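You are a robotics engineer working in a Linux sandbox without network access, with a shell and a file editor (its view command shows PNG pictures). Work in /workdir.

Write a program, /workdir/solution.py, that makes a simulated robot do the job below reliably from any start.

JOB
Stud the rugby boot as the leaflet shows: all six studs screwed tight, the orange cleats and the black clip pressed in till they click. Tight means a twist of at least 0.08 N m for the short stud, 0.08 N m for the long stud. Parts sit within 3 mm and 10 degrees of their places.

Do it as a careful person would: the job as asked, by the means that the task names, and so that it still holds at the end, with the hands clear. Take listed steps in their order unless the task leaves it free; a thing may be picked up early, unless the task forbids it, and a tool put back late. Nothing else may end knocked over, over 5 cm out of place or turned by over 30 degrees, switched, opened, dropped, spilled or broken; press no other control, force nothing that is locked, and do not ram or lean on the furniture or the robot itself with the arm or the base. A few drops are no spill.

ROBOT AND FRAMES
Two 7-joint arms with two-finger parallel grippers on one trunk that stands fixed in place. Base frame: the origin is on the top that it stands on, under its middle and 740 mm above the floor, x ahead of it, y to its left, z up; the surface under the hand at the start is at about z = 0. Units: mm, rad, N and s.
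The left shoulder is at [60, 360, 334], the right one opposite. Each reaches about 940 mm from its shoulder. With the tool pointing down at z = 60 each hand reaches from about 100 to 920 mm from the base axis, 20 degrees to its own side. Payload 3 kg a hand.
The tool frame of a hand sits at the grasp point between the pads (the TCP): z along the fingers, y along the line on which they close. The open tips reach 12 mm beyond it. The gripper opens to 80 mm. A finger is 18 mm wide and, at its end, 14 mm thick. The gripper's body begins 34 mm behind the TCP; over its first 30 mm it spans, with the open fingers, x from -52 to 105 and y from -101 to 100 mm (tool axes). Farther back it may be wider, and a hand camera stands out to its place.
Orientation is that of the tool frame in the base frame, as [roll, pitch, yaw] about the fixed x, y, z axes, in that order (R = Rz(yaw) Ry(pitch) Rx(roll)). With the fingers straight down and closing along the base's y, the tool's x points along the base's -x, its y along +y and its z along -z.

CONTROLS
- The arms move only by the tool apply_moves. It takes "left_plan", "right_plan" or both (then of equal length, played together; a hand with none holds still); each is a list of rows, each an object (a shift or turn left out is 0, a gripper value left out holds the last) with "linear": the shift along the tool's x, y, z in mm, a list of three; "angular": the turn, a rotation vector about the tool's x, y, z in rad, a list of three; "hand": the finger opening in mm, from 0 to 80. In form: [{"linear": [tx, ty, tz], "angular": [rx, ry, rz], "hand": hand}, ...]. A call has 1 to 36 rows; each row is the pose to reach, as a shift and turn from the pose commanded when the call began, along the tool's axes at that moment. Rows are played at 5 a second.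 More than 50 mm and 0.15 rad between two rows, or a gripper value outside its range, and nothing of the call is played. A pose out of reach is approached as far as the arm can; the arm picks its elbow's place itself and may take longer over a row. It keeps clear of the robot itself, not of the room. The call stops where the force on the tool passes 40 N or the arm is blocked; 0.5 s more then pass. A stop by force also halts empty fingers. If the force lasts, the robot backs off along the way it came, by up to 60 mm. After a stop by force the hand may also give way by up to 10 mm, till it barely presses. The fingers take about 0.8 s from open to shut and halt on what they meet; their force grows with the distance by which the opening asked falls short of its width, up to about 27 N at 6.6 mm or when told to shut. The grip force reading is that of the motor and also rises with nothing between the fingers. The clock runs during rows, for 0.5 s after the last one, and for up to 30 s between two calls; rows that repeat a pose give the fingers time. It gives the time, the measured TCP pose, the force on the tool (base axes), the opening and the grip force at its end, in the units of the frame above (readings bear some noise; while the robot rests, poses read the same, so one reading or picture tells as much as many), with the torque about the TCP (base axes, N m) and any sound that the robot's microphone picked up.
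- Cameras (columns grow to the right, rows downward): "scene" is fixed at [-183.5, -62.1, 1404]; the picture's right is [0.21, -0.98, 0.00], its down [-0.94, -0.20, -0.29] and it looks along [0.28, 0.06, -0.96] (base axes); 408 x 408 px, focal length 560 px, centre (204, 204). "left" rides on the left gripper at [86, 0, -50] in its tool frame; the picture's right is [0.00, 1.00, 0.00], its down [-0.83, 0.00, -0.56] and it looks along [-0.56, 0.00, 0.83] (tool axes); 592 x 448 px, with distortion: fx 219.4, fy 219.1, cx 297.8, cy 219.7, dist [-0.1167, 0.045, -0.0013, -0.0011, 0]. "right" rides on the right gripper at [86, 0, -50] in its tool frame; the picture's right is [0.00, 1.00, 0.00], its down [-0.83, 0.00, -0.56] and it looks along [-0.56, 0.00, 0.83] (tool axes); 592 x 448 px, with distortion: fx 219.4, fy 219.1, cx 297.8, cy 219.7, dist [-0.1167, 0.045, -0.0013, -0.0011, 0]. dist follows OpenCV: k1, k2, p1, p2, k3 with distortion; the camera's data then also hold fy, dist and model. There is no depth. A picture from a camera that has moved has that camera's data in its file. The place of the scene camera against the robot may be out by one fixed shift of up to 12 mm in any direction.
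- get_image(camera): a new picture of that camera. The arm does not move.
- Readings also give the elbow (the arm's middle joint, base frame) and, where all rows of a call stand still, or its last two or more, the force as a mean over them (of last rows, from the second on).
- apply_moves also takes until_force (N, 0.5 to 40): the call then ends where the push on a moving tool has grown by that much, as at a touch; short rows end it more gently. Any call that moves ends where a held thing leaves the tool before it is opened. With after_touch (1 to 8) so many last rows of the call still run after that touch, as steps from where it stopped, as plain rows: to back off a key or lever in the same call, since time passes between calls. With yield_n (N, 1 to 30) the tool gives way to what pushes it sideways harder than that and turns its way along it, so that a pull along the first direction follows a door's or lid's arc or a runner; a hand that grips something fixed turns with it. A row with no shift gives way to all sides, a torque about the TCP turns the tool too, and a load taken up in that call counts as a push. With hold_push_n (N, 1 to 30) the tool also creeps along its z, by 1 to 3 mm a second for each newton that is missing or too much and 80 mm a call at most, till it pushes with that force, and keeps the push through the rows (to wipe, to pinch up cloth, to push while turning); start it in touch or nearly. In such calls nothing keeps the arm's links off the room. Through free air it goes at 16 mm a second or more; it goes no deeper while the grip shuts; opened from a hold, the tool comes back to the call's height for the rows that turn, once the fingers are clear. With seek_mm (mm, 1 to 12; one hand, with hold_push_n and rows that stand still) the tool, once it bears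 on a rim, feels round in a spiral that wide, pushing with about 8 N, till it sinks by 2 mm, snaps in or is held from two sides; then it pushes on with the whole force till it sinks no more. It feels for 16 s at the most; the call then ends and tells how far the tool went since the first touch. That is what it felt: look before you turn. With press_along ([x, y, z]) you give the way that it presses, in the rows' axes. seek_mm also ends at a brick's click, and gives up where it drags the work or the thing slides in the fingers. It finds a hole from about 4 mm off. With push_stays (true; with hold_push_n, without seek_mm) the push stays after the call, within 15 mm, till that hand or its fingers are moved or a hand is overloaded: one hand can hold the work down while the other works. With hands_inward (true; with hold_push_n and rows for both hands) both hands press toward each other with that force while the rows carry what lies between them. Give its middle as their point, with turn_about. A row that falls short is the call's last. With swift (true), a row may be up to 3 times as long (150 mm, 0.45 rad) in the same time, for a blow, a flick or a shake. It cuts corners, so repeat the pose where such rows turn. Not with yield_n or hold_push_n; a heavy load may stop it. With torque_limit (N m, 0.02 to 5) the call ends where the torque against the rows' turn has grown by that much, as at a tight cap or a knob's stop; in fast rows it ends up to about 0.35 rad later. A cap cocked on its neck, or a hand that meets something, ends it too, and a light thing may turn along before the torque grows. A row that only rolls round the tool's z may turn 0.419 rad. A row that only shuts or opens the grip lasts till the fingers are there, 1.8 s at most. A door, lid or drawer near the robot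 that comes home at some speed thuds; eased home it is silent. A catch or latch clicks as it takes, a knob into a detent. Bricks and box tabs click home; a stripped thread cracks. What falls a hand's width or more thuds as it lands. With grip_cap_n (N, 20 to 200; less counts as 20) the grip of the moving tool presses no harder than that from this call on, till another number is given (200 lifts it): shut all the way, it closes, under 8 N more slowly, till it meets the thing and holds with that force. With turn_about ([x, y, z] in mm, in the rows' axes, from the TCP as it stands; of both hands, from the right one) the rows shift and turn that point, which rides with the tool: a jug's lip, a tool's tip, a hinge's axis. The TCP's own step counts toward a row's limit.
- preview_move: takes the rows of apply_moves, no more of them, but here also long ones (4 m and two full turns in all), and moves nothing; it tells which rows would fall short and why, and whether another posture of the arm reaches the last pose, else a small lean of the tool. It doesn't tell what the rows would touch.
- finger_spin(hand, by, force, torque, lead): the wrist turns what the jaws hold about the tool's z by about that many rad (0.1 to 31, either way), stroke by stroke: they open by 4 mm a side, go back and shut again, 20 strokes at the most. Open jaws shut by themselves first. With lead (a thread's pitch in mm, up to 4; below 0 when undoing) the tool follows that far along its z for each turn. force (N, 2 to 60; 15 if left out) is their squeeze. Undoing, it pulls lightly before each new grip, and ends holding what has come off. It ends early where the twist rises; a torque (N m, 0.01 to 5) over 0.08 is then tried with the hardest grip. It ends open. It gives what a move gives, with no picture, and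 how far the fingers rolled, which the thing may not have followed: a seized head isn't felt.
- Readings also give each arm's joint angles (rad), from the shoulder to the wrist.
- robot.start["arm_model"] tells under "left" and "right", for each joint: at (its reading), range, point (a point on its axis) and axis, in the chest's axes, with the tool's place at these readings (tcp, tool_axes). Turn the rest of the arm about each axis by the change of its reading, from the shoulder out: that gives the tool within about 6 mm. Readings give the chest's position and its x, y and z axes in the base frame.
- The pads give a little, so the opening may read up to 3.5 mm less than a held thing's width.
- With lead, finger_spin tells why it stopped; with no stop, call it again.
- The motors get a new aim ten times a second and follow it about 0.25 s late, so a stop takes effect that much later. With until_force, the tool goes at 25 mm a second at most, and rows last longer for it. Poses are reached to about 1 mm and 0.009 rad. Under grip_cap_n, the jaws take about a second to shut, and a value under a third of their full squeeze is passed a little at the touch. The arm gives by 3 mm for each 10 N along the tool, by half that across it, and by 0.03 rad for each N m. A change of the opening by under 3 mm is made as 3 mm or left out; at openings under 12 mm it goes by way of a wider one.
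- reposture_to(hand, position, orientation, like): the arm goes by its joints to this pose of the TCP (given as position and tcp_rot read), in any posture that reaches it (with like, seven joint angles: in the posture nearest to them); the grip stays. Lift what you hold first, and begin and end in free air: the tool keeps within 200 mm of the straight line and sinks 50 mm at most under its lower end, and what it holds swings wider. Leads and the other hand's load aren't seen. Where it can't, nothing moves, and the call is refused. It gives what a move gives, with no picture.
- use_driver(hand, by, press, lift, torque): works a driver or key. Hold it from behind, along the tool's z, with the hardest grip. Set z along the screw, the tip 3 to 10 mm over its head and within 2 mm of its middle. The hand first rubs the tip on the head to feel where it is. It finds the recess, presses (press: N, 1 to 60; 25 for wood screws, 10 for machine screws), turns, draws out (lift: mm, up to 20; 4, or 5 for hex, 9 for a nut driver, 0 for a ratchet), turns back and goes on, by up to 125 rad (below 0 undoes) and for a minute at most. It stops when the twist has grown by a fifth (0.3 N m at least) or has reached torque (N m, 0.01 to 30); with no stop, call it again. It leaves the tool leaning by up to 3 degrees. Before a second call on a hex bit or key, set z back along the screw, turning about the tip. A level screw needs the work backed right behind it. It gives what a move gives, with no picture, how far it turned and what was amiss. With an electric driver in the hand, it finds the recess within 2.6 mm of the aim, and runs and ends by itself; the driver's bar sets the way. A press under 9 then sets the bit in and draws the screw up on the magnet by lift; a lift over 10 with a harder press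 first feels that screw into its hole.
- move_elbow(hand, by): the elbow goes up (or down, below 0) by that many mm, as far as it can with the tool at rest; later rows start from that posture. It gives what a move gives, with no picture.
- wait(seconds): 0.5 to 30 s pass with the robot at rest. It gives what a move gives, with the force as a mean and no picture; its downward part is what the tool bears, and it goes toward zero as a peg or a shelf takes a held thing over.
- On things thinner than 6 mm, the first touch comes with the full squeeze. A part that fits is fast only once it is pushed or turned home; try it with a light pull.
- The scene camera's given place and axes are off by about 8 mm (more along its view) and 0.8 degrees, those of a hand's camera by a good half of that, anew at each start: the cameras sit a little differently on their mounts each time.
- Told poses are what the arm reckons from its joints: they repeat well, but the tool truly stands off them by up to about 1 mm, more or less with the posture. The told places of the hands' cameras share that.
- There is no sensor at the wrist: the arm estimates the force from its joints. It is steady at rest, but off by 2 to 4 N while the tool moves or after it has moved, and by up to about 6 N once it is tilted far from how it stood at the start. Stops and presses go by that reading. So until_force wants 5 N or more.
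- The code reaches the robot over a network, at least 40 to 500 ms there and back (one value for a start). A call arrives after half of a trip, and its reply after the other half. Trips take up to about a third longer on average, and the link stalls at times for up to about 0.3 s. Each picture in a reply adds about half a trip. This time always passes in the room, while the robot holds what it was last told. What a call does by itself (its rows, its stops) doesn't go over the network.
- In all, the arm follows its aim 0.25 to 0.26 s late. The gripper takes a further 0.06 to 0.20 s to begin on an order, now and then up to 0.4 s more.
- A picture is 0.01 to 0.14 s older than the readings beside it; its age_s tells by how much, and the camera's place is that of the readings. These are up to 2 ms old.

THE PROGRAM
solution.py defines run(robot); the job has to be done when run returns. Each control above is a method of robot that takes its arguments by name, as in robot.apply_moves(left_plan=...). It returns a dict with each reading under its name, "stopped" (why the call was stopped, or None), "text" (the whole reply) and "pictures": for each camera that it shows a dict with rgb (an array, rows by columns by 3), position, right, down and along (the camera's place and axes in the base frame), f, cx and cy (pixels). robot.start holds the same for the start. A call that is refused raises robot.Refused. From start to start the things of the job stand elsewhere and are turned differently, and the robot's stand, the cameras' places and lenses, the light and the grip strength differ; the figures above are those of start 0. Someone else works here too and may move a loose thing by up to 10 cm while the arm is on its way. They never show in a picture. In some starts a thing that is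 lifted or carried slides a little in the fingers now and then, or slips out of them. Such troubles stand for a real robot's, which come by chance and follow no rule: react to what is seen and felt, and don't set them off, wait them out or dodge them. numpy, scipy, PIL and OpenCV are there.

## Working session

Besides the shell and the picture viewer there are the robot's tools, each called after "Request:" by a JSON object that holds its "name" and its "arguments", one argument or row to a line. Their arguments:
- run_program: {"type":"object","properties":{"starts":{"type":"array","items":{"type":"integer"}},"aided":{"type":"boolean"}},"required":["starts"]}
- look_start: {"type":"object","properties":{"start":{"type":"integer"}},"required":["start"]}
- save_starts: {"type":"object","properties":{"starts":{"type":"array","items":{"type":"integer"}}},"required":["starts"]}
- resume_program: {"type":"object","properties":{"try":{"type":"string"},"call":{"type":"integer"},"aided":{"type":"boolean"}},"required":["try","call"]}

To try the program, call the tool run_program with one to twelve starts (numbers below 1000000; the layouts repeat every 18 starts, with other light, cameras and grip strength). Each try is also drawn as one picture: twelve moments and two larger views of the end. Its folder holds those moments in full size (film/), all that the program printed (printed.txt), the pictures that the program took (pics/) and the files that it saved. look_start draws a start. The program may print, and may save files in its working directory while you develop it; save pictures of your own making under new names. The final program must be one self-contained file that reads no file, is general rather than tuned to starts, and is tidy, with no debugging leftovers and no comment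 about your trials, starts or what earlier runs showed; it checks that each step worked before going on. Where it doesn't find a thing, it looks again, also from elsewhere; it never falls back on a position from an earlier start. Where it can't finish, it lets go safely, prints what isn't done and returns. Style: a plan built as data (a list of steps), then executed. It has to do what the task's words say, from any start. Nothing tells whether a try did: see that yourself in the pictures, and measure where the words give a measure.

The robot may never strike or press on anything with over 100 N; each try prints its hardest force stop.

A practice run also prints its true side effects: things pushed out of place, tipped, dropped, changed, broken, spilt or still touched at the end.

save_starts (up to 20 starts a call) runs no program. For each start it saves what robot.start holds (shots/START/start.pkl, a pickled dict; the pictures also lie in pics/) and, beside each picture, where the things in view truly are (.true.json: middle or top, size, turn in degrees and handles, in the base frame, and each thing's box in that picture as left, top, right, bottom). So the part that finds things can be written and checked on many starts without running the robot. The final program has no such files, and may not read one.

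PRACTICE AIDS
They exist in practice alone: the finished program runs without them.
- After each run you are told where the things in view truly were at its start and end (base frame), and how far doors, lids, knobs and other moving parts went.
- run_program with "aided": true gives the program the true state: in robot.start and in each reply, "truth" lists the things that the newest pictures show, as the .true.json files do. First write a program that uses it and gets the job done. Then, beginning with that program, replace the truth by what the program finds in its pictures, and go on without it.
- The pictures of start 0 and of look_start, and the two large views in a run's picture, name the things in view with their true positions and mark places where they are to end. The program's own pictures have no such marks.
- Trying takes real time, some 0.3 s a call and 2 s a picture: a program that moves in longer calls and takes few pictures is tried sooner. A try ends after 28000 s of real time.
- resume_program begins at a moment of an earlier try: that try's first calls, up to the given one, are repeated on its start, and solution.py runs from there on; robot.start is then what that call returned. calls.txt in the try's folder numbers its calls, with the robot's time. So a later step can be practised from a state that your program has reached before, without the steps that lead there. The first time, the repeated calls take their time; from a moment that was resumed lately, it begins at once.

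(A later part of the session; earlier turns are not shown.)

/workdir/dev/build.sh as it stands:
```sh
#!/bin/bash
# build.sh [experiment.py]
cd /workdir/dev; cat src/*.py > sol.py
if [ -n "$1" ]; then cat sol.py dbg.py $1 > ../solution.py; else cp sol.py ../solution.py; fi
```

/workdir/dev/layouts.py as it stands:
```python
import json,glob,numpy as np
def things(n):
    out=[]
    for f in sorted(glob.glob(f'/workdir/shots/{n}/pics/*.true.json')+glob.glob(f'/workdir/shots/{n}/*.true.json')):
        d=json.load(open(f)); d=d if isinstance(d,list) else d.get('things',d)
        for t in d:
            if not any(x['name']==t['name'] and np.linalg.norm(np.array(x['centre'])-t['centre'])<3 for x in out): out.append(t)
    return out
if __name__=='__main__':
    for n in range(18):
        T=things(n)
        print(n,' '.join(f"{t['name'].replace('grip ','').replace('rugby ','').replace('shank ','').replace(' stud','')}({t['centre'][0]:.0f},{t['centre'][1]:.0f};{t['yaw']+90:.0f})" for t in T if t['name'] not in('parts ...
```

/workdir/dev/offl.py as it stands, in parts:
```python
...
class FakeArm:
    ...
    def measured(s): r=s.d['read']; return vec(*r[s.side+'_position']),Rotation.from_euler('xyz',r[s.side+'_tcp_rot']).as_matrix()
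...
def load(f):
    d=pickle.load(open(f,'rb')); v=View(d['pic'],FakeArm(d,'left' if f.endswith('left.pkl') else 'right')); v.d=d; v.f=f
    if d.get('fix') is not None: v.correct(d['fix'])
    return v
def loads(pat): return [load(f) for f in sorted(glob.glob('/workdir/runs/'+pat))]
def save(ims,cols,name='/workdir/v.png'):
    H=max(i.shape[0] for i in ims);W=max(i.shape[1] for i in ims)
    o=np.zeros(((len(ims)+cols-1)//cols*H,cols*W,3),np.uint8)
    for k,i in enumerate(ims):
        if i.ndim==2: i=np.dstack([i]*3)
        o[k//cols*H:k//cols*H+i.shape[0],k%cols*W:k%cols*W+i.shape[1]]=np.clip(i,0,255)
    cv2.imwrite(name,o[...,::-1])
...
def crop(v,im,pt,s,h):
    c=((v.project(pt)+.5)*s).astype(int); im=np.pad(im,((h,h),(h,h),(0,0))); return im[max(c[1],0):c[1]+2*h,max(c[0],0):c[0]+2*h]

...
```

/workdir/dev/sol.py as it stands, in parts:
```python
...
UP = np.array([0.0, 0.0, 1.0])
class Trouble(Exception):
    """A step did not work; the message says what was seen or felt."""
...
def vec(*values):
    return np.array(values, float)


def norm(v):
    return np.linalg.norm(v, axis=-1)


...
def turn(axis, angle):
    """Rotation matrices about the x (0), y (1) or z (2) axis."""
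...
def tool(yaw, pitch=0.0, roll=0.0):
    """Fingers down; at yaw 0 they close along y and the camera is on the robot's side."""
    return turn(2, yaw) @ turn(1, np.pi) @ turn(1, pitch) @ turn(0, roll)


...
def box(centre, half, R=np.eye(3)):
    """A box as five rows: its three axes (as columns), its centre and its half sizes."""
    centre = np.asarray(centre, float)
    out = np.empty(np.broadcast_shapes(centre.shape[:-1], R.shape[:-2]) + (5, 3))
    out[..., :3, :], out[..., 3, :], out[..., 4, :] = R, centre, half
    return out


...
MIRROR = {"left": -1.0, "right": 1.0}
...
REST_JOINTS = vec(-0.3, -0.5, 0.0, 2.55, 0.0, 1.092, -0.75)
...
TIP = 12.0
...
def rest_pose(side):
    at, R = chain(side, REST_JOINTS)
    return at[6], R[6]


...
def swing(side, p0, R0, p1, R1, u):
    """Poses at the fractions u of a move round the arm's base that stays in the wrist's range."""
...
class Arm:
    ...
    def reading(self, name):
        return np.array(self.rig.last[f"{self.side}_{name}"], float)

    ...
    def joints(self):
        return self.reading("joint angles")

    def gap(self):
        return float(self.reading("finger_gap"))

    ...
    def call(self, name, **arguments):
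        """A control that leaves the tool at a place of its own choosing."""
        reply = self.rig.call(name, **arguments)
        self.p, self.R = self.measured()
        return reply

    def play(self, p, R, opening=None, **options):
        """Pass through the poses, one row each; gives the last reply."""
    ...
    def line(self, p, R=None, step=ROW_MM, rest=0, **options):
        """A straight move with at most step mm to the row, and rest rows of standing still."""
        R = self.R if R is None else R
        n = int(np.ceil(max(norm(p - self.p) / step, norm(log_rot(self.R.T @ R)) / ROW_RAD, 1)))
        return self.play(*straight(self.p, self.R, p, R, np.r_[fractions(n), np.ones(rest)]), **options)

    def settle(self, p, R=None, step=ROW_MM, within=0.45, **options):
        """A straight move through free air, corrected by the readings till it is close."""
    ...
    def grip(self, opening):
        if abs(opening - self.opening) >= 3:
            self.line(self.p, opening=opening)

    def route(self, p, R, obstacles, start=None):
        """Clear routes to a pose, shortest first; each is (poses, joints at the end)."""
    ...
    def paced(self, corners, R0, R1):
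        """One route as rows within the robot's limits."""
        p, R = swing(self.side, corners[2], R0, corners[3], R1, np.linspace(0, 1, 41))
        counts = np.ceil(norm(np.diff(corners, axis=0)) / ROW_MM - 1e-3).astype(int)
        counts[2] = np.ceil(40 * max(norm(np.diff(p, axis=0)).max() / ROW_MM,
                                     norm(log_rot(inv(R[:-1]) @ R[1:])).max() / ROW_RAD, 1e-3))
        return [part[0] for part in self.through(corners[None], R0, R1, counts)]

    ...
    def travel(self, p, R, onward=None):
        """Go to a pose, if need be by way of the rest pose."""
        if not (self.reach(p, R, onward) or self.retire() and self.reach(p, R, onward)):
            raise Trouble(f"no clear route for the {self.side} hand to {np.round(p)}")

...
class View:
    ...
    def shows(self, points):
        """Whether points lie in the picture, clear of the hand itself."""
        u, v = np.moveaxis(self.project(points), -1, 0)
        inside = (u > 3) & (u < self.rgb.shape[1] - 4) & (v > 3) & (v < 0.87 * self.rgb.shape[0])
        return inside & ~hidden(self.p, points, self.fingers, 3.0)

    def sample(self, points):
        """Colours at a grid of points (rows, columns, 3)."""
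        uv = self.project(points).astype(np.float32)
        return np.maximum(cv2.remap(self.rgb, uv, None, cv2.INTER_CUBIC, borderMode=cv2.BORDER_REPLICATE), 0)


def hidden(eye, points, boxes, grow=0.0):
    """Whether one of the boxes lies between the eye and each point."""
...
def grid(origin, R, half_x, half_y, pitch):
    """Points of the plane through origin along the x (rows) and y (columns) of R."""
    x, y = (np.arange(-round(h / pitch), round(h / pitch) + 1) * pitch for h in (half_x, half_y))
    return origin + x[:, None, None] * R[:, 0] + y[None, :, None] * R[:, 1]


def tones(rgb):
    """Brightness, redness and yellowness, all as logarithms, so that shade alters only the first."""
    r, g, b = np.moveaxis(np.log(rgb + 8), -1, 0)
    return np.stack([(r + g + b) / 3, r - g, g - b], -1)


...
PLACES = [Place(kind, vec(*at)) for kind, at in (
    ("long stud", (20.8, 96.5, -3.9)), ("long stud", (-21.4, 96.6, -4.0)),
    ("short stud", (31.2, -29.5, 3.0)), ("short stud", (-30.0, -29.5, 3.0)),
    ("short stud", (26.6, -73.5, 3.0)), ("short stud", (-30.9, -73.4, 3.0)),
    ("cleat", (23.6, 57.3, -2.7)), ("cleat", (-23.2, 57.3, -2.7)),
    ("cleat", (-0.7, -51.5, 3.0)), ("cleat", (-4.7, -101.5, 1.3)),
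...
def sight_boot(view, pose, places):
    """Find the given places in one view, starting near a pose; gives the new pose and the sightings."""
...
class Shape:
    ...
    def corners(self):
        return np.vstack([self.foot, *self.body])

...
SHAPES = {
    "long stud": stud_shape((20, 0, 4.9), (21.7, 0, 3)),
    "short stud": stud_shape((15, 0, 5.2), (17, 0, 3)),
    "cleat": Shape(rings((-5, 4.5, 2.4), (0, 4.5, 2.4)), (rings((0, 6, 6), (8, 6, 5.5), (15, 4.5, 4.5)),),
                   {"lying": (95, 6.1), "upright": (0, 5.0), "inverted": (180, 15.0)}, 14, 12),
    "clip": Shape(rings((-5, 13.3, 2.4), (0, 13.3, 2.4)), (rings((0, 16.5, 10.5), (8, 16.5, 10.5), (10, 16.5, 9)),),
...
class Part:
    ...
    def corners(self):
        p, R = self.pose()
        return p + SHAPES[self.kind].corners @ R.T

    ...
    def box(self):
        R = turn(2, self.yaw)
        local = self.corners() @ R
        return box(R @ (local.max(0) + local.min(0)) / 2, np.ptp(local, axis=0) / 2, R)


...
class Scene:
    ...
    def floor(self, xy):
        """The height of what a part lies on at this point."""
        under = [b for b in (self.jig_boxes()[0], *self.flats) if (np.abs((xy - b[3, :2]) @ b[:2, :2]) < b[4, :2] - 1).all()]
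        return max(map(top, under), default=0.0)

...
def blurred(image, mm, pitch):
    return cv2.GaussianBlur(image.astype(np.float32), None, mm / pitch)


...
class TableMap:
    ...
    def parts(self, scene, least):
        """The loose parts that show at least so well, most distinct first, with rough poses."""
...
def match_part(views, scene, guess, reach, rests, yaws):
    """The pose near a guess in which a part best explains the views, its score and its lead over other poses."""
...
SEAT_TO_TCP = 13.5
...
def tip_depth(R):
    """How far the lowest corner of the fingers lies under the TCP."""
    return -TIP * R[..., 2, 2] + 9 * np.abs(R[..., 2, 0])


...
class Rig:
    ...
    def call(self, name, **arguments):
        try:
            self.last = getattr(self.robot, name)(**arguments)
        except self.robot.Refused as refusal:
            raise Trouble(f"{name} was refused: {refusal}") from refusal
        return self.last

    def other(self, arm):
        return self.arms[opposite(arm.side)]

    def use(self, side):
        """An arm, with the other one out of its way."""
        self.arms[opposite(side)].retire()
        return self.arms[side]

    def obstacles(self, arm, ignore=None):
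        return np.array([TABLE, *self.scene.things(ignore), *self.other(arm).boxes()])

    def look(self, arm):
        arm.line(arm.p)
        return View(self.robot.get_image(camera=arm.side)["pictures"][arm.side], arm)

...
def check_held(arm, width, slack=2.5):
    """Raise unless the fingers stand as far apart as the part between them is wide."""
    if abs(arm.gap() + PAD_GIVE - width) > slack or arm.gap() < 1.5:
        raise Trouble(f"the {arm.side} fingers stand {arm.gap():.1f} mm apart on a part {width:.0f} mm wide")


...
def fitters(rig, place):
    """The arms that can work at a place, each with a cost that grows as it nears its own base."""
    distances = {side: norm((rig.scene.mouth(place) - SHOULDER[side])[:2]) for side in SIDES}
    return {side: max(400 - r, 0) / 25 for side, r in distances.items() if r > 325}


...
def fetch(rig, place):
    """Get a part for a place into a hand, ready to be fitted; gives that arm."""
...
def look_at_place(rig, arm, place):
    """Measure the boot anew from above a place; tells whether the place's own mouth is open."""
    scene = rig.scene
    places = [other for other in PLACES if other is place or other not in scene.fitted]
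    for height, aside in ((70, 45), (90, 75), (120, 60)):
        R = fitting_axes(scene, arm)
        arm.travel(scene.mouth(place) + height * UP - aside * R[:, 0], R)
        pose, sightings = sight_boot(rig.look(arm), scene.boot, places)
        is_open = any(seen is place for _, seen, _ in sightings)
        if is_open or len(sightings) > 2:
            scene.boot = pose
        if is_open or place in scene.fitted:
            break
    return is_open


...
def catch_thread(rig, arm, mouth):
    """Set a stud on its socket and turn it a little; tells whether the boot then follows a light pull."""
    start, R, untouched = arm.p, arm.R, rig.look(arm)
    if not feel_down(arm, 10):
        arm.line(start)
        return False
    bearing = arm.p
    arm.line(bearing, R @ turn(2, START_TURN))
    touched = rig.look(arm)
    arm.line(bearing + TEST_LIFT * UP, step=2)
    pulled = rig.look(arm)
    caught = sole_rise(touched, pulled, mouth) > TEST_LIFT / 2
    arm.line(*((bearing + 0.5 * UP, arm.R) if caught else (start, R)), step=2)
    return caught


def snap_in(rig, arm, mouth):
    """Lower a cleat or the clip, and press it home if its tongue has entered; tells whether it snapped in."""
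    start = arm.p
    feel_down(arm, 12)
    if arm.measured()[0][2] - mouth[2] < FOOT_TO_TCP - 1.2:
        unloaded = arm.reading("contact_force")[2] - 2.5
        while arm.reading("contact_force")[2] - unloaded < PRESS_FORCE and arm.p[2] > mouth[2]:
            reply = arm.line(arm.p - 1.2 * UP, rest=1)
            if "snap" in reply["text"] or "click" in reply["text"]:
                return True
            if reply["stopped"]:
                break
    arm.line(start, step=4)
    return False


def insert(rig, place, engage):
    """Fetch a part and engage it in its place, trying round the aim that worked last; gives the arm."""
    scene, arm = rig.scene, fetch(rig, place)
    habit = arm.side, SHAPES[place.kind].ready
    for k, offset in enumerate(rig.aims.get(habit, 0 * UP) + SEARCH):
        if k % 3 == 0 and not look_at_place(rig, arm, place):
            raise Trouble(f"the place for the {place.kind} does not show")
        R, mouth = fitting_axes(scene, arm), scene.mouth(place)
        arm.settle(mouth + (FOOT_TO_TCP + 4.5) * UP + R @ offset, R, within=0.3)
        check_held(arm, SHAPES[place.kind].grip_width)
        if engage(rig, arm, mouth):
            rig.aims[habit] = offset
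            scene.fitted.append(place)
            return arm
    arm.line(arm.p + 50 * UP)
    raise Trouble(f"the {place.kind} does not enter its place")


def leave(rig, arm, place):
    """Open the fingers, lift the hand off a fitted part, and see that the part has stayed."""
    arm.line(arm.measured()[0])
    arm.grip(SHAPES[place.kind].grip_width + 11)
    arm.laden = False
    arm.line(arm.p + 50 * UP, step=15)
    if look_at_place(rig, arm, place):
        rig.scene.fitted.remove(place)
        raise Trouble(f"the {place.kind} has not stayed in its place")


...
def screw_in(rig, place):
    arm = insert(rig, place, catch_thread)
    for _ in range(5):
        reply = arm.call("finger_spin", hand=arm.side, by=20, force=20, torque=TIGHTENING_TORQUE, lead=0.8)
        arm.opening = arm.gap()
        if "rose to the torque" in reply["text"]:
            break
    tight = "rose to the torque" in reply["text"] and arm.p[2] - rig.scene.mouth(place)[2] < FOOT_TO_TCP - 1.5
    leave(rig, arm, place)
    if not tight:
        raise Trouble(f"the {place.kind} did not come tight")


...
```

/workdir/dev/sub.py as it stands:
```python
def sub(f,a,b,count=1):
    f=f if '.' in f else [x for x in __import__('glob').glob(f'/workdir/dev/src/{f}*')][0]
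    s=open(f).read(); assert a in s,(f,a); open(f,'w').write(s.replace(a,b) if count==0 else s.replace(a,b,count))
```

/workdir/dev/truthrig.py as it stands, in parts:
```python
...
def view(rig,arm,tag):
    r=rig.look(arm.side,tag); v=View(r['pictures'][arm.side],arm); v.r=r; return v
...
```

```bash
cd /workdir/dev; grep -n -B3 "short stud upright \[213.6 136.6" ../runs/021_start38/log.txt | cut -c1-100; python - <<'E'
exec(open('offl.py').read())
V=loads('021_start38/11[2-6]*inspect*.pkl'); print([os.path.basename(v.f) for v in V])
ims=[]
for v in V:
    im=cv2.resize(v.rgb,None,fx=3,fy=3,interpolation=cv2.INTER_CUBIC).clip(0,255).astype(np.uint8); ims.append(crop(v,im,vec(211,136,7),3,150))
save(ims,4)
d=pickle.load(open(glob.glob('/workdir/runs/021_start38/127*')[0],'rb')); print(d['read'].keys())
# sole_rise offline
for run in ('021_start22','021_start38'):
    F=sorted(glob.glob(f'/workdir/runs/{run}/*catch_thread*'))
    for k in range(0,min(len(F),60),3):
        a,b,c=(load(f) for f in F[k:k+3]); p=FakeArm(b.d,b.side).measured()[0]; mouth=p-UP*18.5
        points = grid(mouth, np.eye(3), 24, 24, 0.5)
        shown = b.shows(points) & c.shows(points) & ~hidden(b.p, points, box(mouth + 15 * UP, (11, 11, 17))[None])
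        def pattern(view, rise):
            tone = tones(view.sample(points + rise * UP))
            return np.tanh(10 * (blurred(tone, 0.5, 0.5) - blurred(tone, 3, 0.5)))[shown].ravel()
        rs=np.arange(-3,7,.5); cc=[np.corrcoef(pattern(b,0),pattern(c,r))[0,1] for r in rs]
        print(os.path.basename(F[k])[:4],'rise',rs[np.argmax(cc)],'c %.2f c0 %.2f'%(max(cc),cc[6]),'F',a.d['read'][b.side+'_contact_force'][2],c.d['read'][b.side+'_contact_force'][2],'dz %.1f'%(c.d['read'][b.side+'_position'][2]-p[2]),end=' | ' if k%6==0 else '\n')
E
```

```text
938-1139 apply inspect>go>grip>line right p=[212.8 140.7  57.8] gap=79.9 F=[ 1.8  0.9 -1.1] t=1779.1
939-1141 apply fetch>inspect>go>reach right p=[251.2 190.9  66.4] gap=79.9 F=[ 1.1 -0.4 -1.2] t=1780
940-1142 apply fetch>inspect>look>line right p=[251.1 191.2  66.9] gap=79.9 F=[ 1.9 -0.3 -0.5] t=178
941:## match 1 short stud upright [213.6 136.6] y-126 f0 s0.94 l0.14 true lying d[2.6 0.6] dy36
['1143_inspect_right.pkl', '1147_inspect_right.pkl', '1151_inspect_right.pkl', '1155_inspect_right.pkl']
dict_keys(['stopped', 'time', 'left_position', 'left_tcp_rot', 'left_contact_force', 'left_mean force', 'left_moment', 'left_finger_gap', 'left_finger_force', 'left_joint angles', 'left_elbow', 'right_position', 'right_tcp_rot', 'right_contact_force', 'right_mean force', 'right_moment', 'right_finger_gap', 'right_finger_force', 'right_joint angles', 'right_elbow', "left joints allow a turn about the tool's z of", 'chest position', 'chest axes'])
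0147 rise 2.0 c 0.94 c0 0.45 F -1.1 -6.2 dz 2.9 | 0166 rise 2.5 c 0.93 c0 0.41 F -0.9 -6.5 dz 2.9
0185 rise 1.0 c 0.96 c0 0.81 F -0.5 -6.4 dz 1.7 | 0209 rise 2.0 c 0.94 c0 0.51 F -1.5 -6.5 dz 2.9
0225 rise 2.0 c 0.95 c0 0.50 F -1.7 -6.1 dz 3.0 | 0244 rise 2.5 c 0.96 c0 0.37 F -0.7 -6.3 dz 3.0
0267 rise 0.5 c 0.90 c0 0.85 F -1.9 -1.5 dz 4.4 | 0285 rise 3.0 c 0.96 c0 0.13 F -0.4 -6.3 dz 2.8
0420 rise 2.0 c 0.74 c0 0.52 F -1.5 -4.5 dz 2.4 | 0440 rise -1.0 c 0.87 c0 0.77 F 0.6 -2.1 dz 2.3
0461 rise -1.5 c 0.74 c0 0.63 F -0.3 -1.1 dz 3.7 | 0485 rise 2.5 c 0.83 c0 0.44 F -0.8 -2.6 dz 2.9
0578 rise 3.0 c 0.97 c0 0.10 F -0.5 -7.8 dz 2.6 | 0676 rise 2.5 c 0.81 c0 0.17 F -2.6 -8.6 dz 2.5
0694 rise 0.0 c 0.76 c0 0.76 F -2.1 -3.1 dz 4.7 | 0713 rise 2.0 c 0.92 c0 0.45 F -1.0 -6.4 dz 2.5
0138 rise 1.5 c 0.90 c0 0.63 F -0.4 0.6 dz 5.0 | 0155 rise 1.5 c 0.92 c0 0.65 F -0.8 -1.4 dz 3.5
0176 rise 4.0 c 0.95 c0 0.11 F -1.3 -6.5 dz 3.7 | 0344 rise 2.0 c 0.93 c0 0.56 F -1.6 -4.6 dz 2.7
0363 rise 0.5 c 0.90 c0 0.85 F -0.6 -0.9 dz 3.9 | 0378 rise 0.0 c 0.92 c0 0.92 F -1.2 -1.6 dz 2.9
0402 rise 1.5 c 0.93 c0 0.66 F -0.7 -9.5 dz 2.1 | 0419 rise 2.0 c 0.87 c0 0.61 F -0.7 -6.1 dz 2.8
0438 rise 2.5 c 0.79 c0 0.51 F -1.3 -4.8 dz 2.7 | 0460 rise 1.0 c 0.90 c0 0.80 F -1.0 -0.9 dz 3.9
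0475 rise 2.5 c 0.83 c0 0.48 F -1.5 -6.6 dz 2.2 | 0494 rise 2.0 c 0.90 c0 0.66 F -1.0 -0.5 dz 4.0
0516 rise 2.0 c 0.83 c0 0.59 F 0.2 -5.1 dz 2.8 | 0534 rise 1.0 c 0.87 c0 0.77 F -0.9 -9.5 dz 1.2
0552 rise 0.5 c 0.90 c0 0.87 F -0.5 -2.2 dz 3.4 | 0571 rise 1.0 c 0.85 c0 0.78 F -1.8 -1.2 dz 4.0
0744 rise 1.5 c 0.78 c0 0.64 F -1.8 -0.5 dz 5.3 | 0758 rise 1.5 c 0.93 c0 0.69 F 0.0 -10.0 dz 0.6
0777 rise -1.0 c 0.78 c0 0.76 F -1.8 -2.0 dz 3.5 | 0799 rise 2.5 c 0.89 c0 0.48 F -0.7 -6.4 dz 3.4
```

View /workdir/v.png

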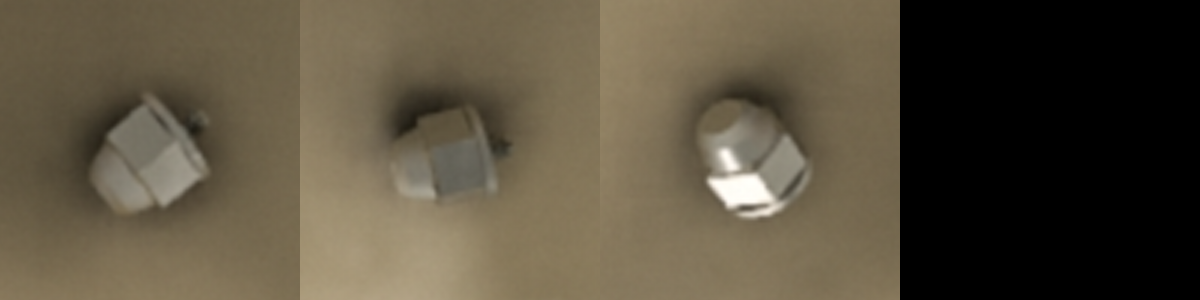

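```bash
cd /workdir/dev; python - <<'E'
from sub import sub
sub('20','''def swing(side, p0, R0, p1, R1, u):
    """Poses at the fractions u of a move round the arm's base that stays in the wrist's range."""
    def polar(p, R):''','''def swing(side, wrist, p0, R0, p1, R1, u):
    """Poses at the fractions u of a move round the arm's base that stays in the range of the last joint."""
    def polar(p, R, roll):''')
sub('20','''[..., 0]), MIRROR[side] * np.pi / 4)''','''[..., 0]), -MIRROR[side] * roll)''')
sub('20','''    a, b = polar(p0, R0)[..., None, :], polar(p1, R1)[..., None, :]''','''    a, b = polar(p0, R0, wrist)[..., None, :], polar(p1, R1, REST_JOINTS[6])[..., None, :]''')
sub('30','''    def route(self, p, R, obstacles, start=None):
        """Clear routes to a pose, shortest first; each is (poses, joints at the end)."""
        p0, R0, q0 = start or (self.p, self.R, self.joints())
''','''    def routes(self, p, R, obstacles):
        """Clear routes to a pose, shortest first."""
        p0, R0, q0 = self.p, self.R, self.joints()
''')
sub('30','yield self.paced(batch[k], R0, R), q[k, -1]','yield self.paced(batch[k], R0, R)')
sub('30','''        legs = [(lambda *a: swing(self.side, *a)) if k == 2 else straight for k in range(5)]
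''','''        legs = straight, straight, partial(swing, self.side, self.joints()[6]), straight, straight
''')
sub('30','swing(self.side, corners[2], R0,','swing(self.side, self.joints()[6], corners[2], R0,')
sub('00','from functools import cache','from functools import cache, partial')
sub('00','from itertools import chain as chained, islice','from itertools import islice')
sub('30','''        for (ps, Rs), _ in islice(self.route(p, R, self.rig.obstacles(self, ignore)), 3):''','''        for ps, Rs in islice(self.routes(p, R, self.rig.obstacles(self, ignore)), 3):''')
sub('30','''                reply = self.play(ps, Rs)
                short''','''                reply = self.play(ps, Rs)
                if not reply["stopped"] and 3 < norm(self.measured()[0] - p) < 25:
                    reply = self.line(p, R, rest=2)
                short''')
sub('30','''    def resting(self):''','''    def push(self):
        """How hard the tool bears downward."""
        return self.reading("contact_force")[2]

    def resting(self):''')
sub('65','swing(side, *rest_pose(side), p, R','swing(side, REST_JOINTS[6], *rest_pose(side), p, R')
sub('65','part.floor + 1.8 + tip_depth(R)','part.floor + TIP_CLEARANCE + tip_depth(R)')
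sub('65','1.5 + tip_depth(tip @ grip.R)','TIP_CLEARANCE + tip_depth(tip @ grip.R)')
sub('65','vec(0, 14.2 - SHAPES','vec(0, TIP + TIP_CLEARANCE - SHAPES')
sub('65','HOVER = 40.0\n','HOVER = 40.0\nTIP_CLEARANCE = 2.8\n')
sub('70','len(failed) % 3 == 1','len(failed) % 3 == 0')
sub('75','match_part(views, scene, part, 12, SHAPES','match_part(views, scene, part, 20, SHAPES')
sub('75','''        scene.parts.insert(0, replace(seen, seen_by=views[0].side, floor=scene.floor(seen.xy)))''',
'''        others = [other for other in scene.parts if norm(other.xy - seen.xy) > 9]
        scene.parts = [replace(seen, seen_by=views[0].side, floor=scene.floor(seen.xy)), *others]''')
sub('80','''        arm.line(p + grip.back * 20, R)
        arm.settle(p, R, until_force=12)
''','''        arm.line(p + grip.back * 20, R)
        arm.settle(p + grip.back * 3, R, within=0.6, until_force=12)
        arm.line(p, step=1.5)
''')
sub('80','''    arm.line(down.p + down.back * 14)
    arm.line(down.p, step=4, until_force=7)
''','''    arm.line(down.p + down.back * 12)
    arm.line(down.p, step=2, until_force=7)
''')
sub('80','0 * k + TIP + 2]','0 * k + TIP + TIP_CLEARANCE]')
E
cat > src/85_fit.py <<'E'


# ---------------------------------------------------------------- fitting a part

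FOOT_TO_TCP = SEAT_TO_TCP + 5
SEARCH = np.array([(0, 0), (1.7, 0), (-1.7, 0), (0.8, 1.4), (-0.8, -1.4), (0.8, -1.4), (-0.8, 1.4),
                   (3.4, 0), (-3.4, 0), (5, 0), (-5, 0), (0, 0)]) @ np.eye(2, 3)
START_TURN = 1.2
THREAD_PITCH, THREAD_TURN = 0.8, 26.0
TIGHTENING_TORQUE = 0.12
PRESS_FORCE = 32.0


def fitting_axes(scene, arm):
    return tool(MIRROR[arm.side] * np.pi / 2 + scene.boot[5] / 100)


def look_at_place(rig, arm, place):
    """Measure the boot anew from above a place; tells whether the place's own mouth is open."""
    scene = rig.scene
    places = [other for other in PLACES if other is place or other not in scene.fitted]
    for height, aside in ((70, 45), (90, 75), (120, 60)):
        R = fitting_axes(scene, arm)
        arm.travel(scene.mouth(place) + height * UP - aside * R[:, 0], R)
        pose, sightings = sight_boot(rig.look(arm), scene.boot, places)
        is_open = any(seen is place for _, seen, _ in sightings)
        if is_open or len(sightings) > 2:
            scene.boot = pose
        if is_open or place in scene.fitted:
            break
    return is_open


def bear_down(arm, heights):
    """Lower the hand from height to height till its part bears on the boot; tells whether it does."""
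    free = arm.push()
    for z in heights:
        arm.line(np.r_[arm.p[:2], z], step=2, rest=2)
        if arm.push() - free + 3 * (arm.measured()[0][2] - z) > 5:
            return True
    return False


def sole_rise(before, after, mouth):
    """By how much the sole round a mouth lies higher in one view than in another; infinite if it is quite unlike."""
    points = grid(mouth, np.eye(3), 24, 24, 0.5)
    shown = np.all([view.shows(points) & ~hidden(view.p, points, box(mouth + 20 * UP, (11, 11, 22))[None])
                    for view in (before, after)], 0)

    def pattern(view, rise):
        tone = tones(view.sample(points + rise * UP))
        return np.tanh(10 * (blurred(tone, 0.5, 0.5) - blurred(tone, 3, 0.5)))[shown].ravel()

    match, rise = max((np.corrcoef(pattern(before, 0), pattern(after, rise))[0, 1], rise) for rise in np.arange(-3, 12, 0.5))
    return rise if match > 0.45 else np.inf


def catch_thread(rig, arm, place):
    """Set a stud on its socket and turn it a little; tells whether the boot then follows a light pull.

    A boot that has crept on its jig is drawn back by the stud that has caught.
    """
    scene = rig.scene
    start, R, mouth, before = arm.p, arm.R, scene.mouth(place), [rig.look(arm)]
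    if bear_down(arm, mouth[2] + FOOT_TO_TCP - np.arange(1.8, 8, 1.3)):
        arm.line(arm.p, R @ turn(2, START_TURN))
        before.append(rig.look(arm))
        bearing = np.r_[arm.p[:2], arm.measured()[0][2]]
        for lift in (7, 13):
            arm.line(bearing + lift * UP, step=3)
            pulled = rig.look(arm)
            if min(sole_rise(view, pulled, mouth) for view in before) > 3.2:
                crept = (mouth - replace(scene, boot=scene.jig).mouth(place)) * vec(1, 1, 0)
                back = crept * np.clip((norm(crept) - 2) / (norm(crept) + 1e-6), 0, 1) * (norm(crept) > 4)
                arm.line(bearing - back + 4 * UP, step=3)
                arm.line(bearing - back, step=2)
                scene.boot = scene.boot - np.r_[back / 2, 0, 0, 0]
                return True
    arm.line(start + 4 * UP, R, step=4)
    return False


def snap_in(rig, arm, place):
    """Lower a cleat or the clip, and press it home if its tongue has entered; tells whether it snapped in."""
    start, free, mouth = arm.p, arm.push(), rig.scene.mouth(place)
    bear_down(arm, mouth[2] + FOOT_TO_TCP - np.arange(1.8, 9, 1.3))
    if arm.measured()[0][2] - mouth[2] < FOOT_TO_TCP - 1.5:
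        while not snapped(rig.last) and arm.push() - free < PRESS_FORCE and arm.p[2] > mouth[2] and not rig.last["stopped"]:
            arm.line(arm.p - 1.3 * UP, rest=1)
    if snapped(rig.last):
        return True
    arm.line(start + 2 * UP, step=4)
    return False


def snapped(reply):
    return "snap" in reply["text"] or "click" in reply["text"]


def insert(rig, place, engage):
    """Fetch a part and engage it in its place, trying round the aim that worked last; gives the arm."""
    scene, arm = rig.scene, fetch(rig, place)
    habit = arm.side, SHAPES[place.kind].ready
    for k, offset in enumerate(rig.aims.get(habit, 0 * UP) + SEARCH):
        if k % 3 == 0 and not look_at_place(rig, arm, place):
            raise Trouble(f"the place for the {place.kind} does not show")
        R = fitting_axes(scene, arm)
        arm.settle(scene.mouth(place) + (FOOT_TO_TCP + 4) * UP + R @ offset, R, within=0.4)
        check_held(arm, SHAPES[place.kind].grip_width)
        if engage(rig, arm, place):
            rig.aims[habit] = offset
            scene.fitted.append(place)
            return arm
    arm.line(arm.p + 50 * UP)
    raise Trouble(f"the {place.kind} does not enter its place")


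def leave(rig, arm, place):
    """Open the fingers, lift the hand off a fitted part, and see that the part has stayed."""
    arm.line(arm.measured()[0])
    arm.grip(SHAPES[place.kind].grip_width + 11)
    arm.laden = False
    arm.line(arm.p + 50 * UP, step=15)
    if look_at_place(rig, arm, place):
        rig.scene.fitted.remove(place)
        raise Trouble(f"the {place.kind} has not stayed in its place")


def press_in(rig, place):
    if place not in rig.scene.fitted:
        leave(rig, insert(rig, place, snap_in), place)


def tighten(arm):
    """Turn the stud between the fingers till its twist rises to the tightening torque; tells whether it did."""
    for _ in range(5):
        reply = arm.call("finger_spin", hand=arm.side, by=20, force=20, torque=TIGHTENING_TORQUE, lead=THREAD_PITCH)
        arm.opening = arm.gap()
        if "rose to the torque" in reply["text"]:
            return True
    return False


def screw_in(rig, place):
    if place in rig.scene.fitted:
        sides = fitters(rig, place)
        arm = rig.use(min(sides, key=sides.get))
        arm.grip(SHAPES[place.kind].grip_width + 14)
        look_at_place(rig, arm, place)
        arm.settle(rig.scene.mouth(place) + 50 * UP, fitting_axes(rig.scene, arm))
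        arm.settle(rig.scene.mouth(place) + (SEAT_TO_TCP + 2.5) * UP, until_force=10)
    else:
        arm = insert(rig, place, catch_thread)
    tight = tighten(arm)
    leave(rig, arm, place)
    if not tight:
        raise Trouble(f"the {place.kind} did not come tight")
E
cat > e_part.py <<'E'
_mk=make_plan
def make_plan():
    P=_mk(); return [P[k] for k in (0,1,8,11,12,2,6,13)]
E
cat log.py e_full.py e_part.py > e.py; ./build.sh e.py; python -m pyflakes sol.py 2>/dev/null; python -c "
exec(open('/workdir/solution.py').read()); print([s.name for s in make_plan()])"
```

```text
['find the boot', 'map the table', 'press in cleat 1', 'press in cleat 4', 'press in clip 1', 'screw in long stud 1', 'screw in short stud 3', 'take the hands clear']
```

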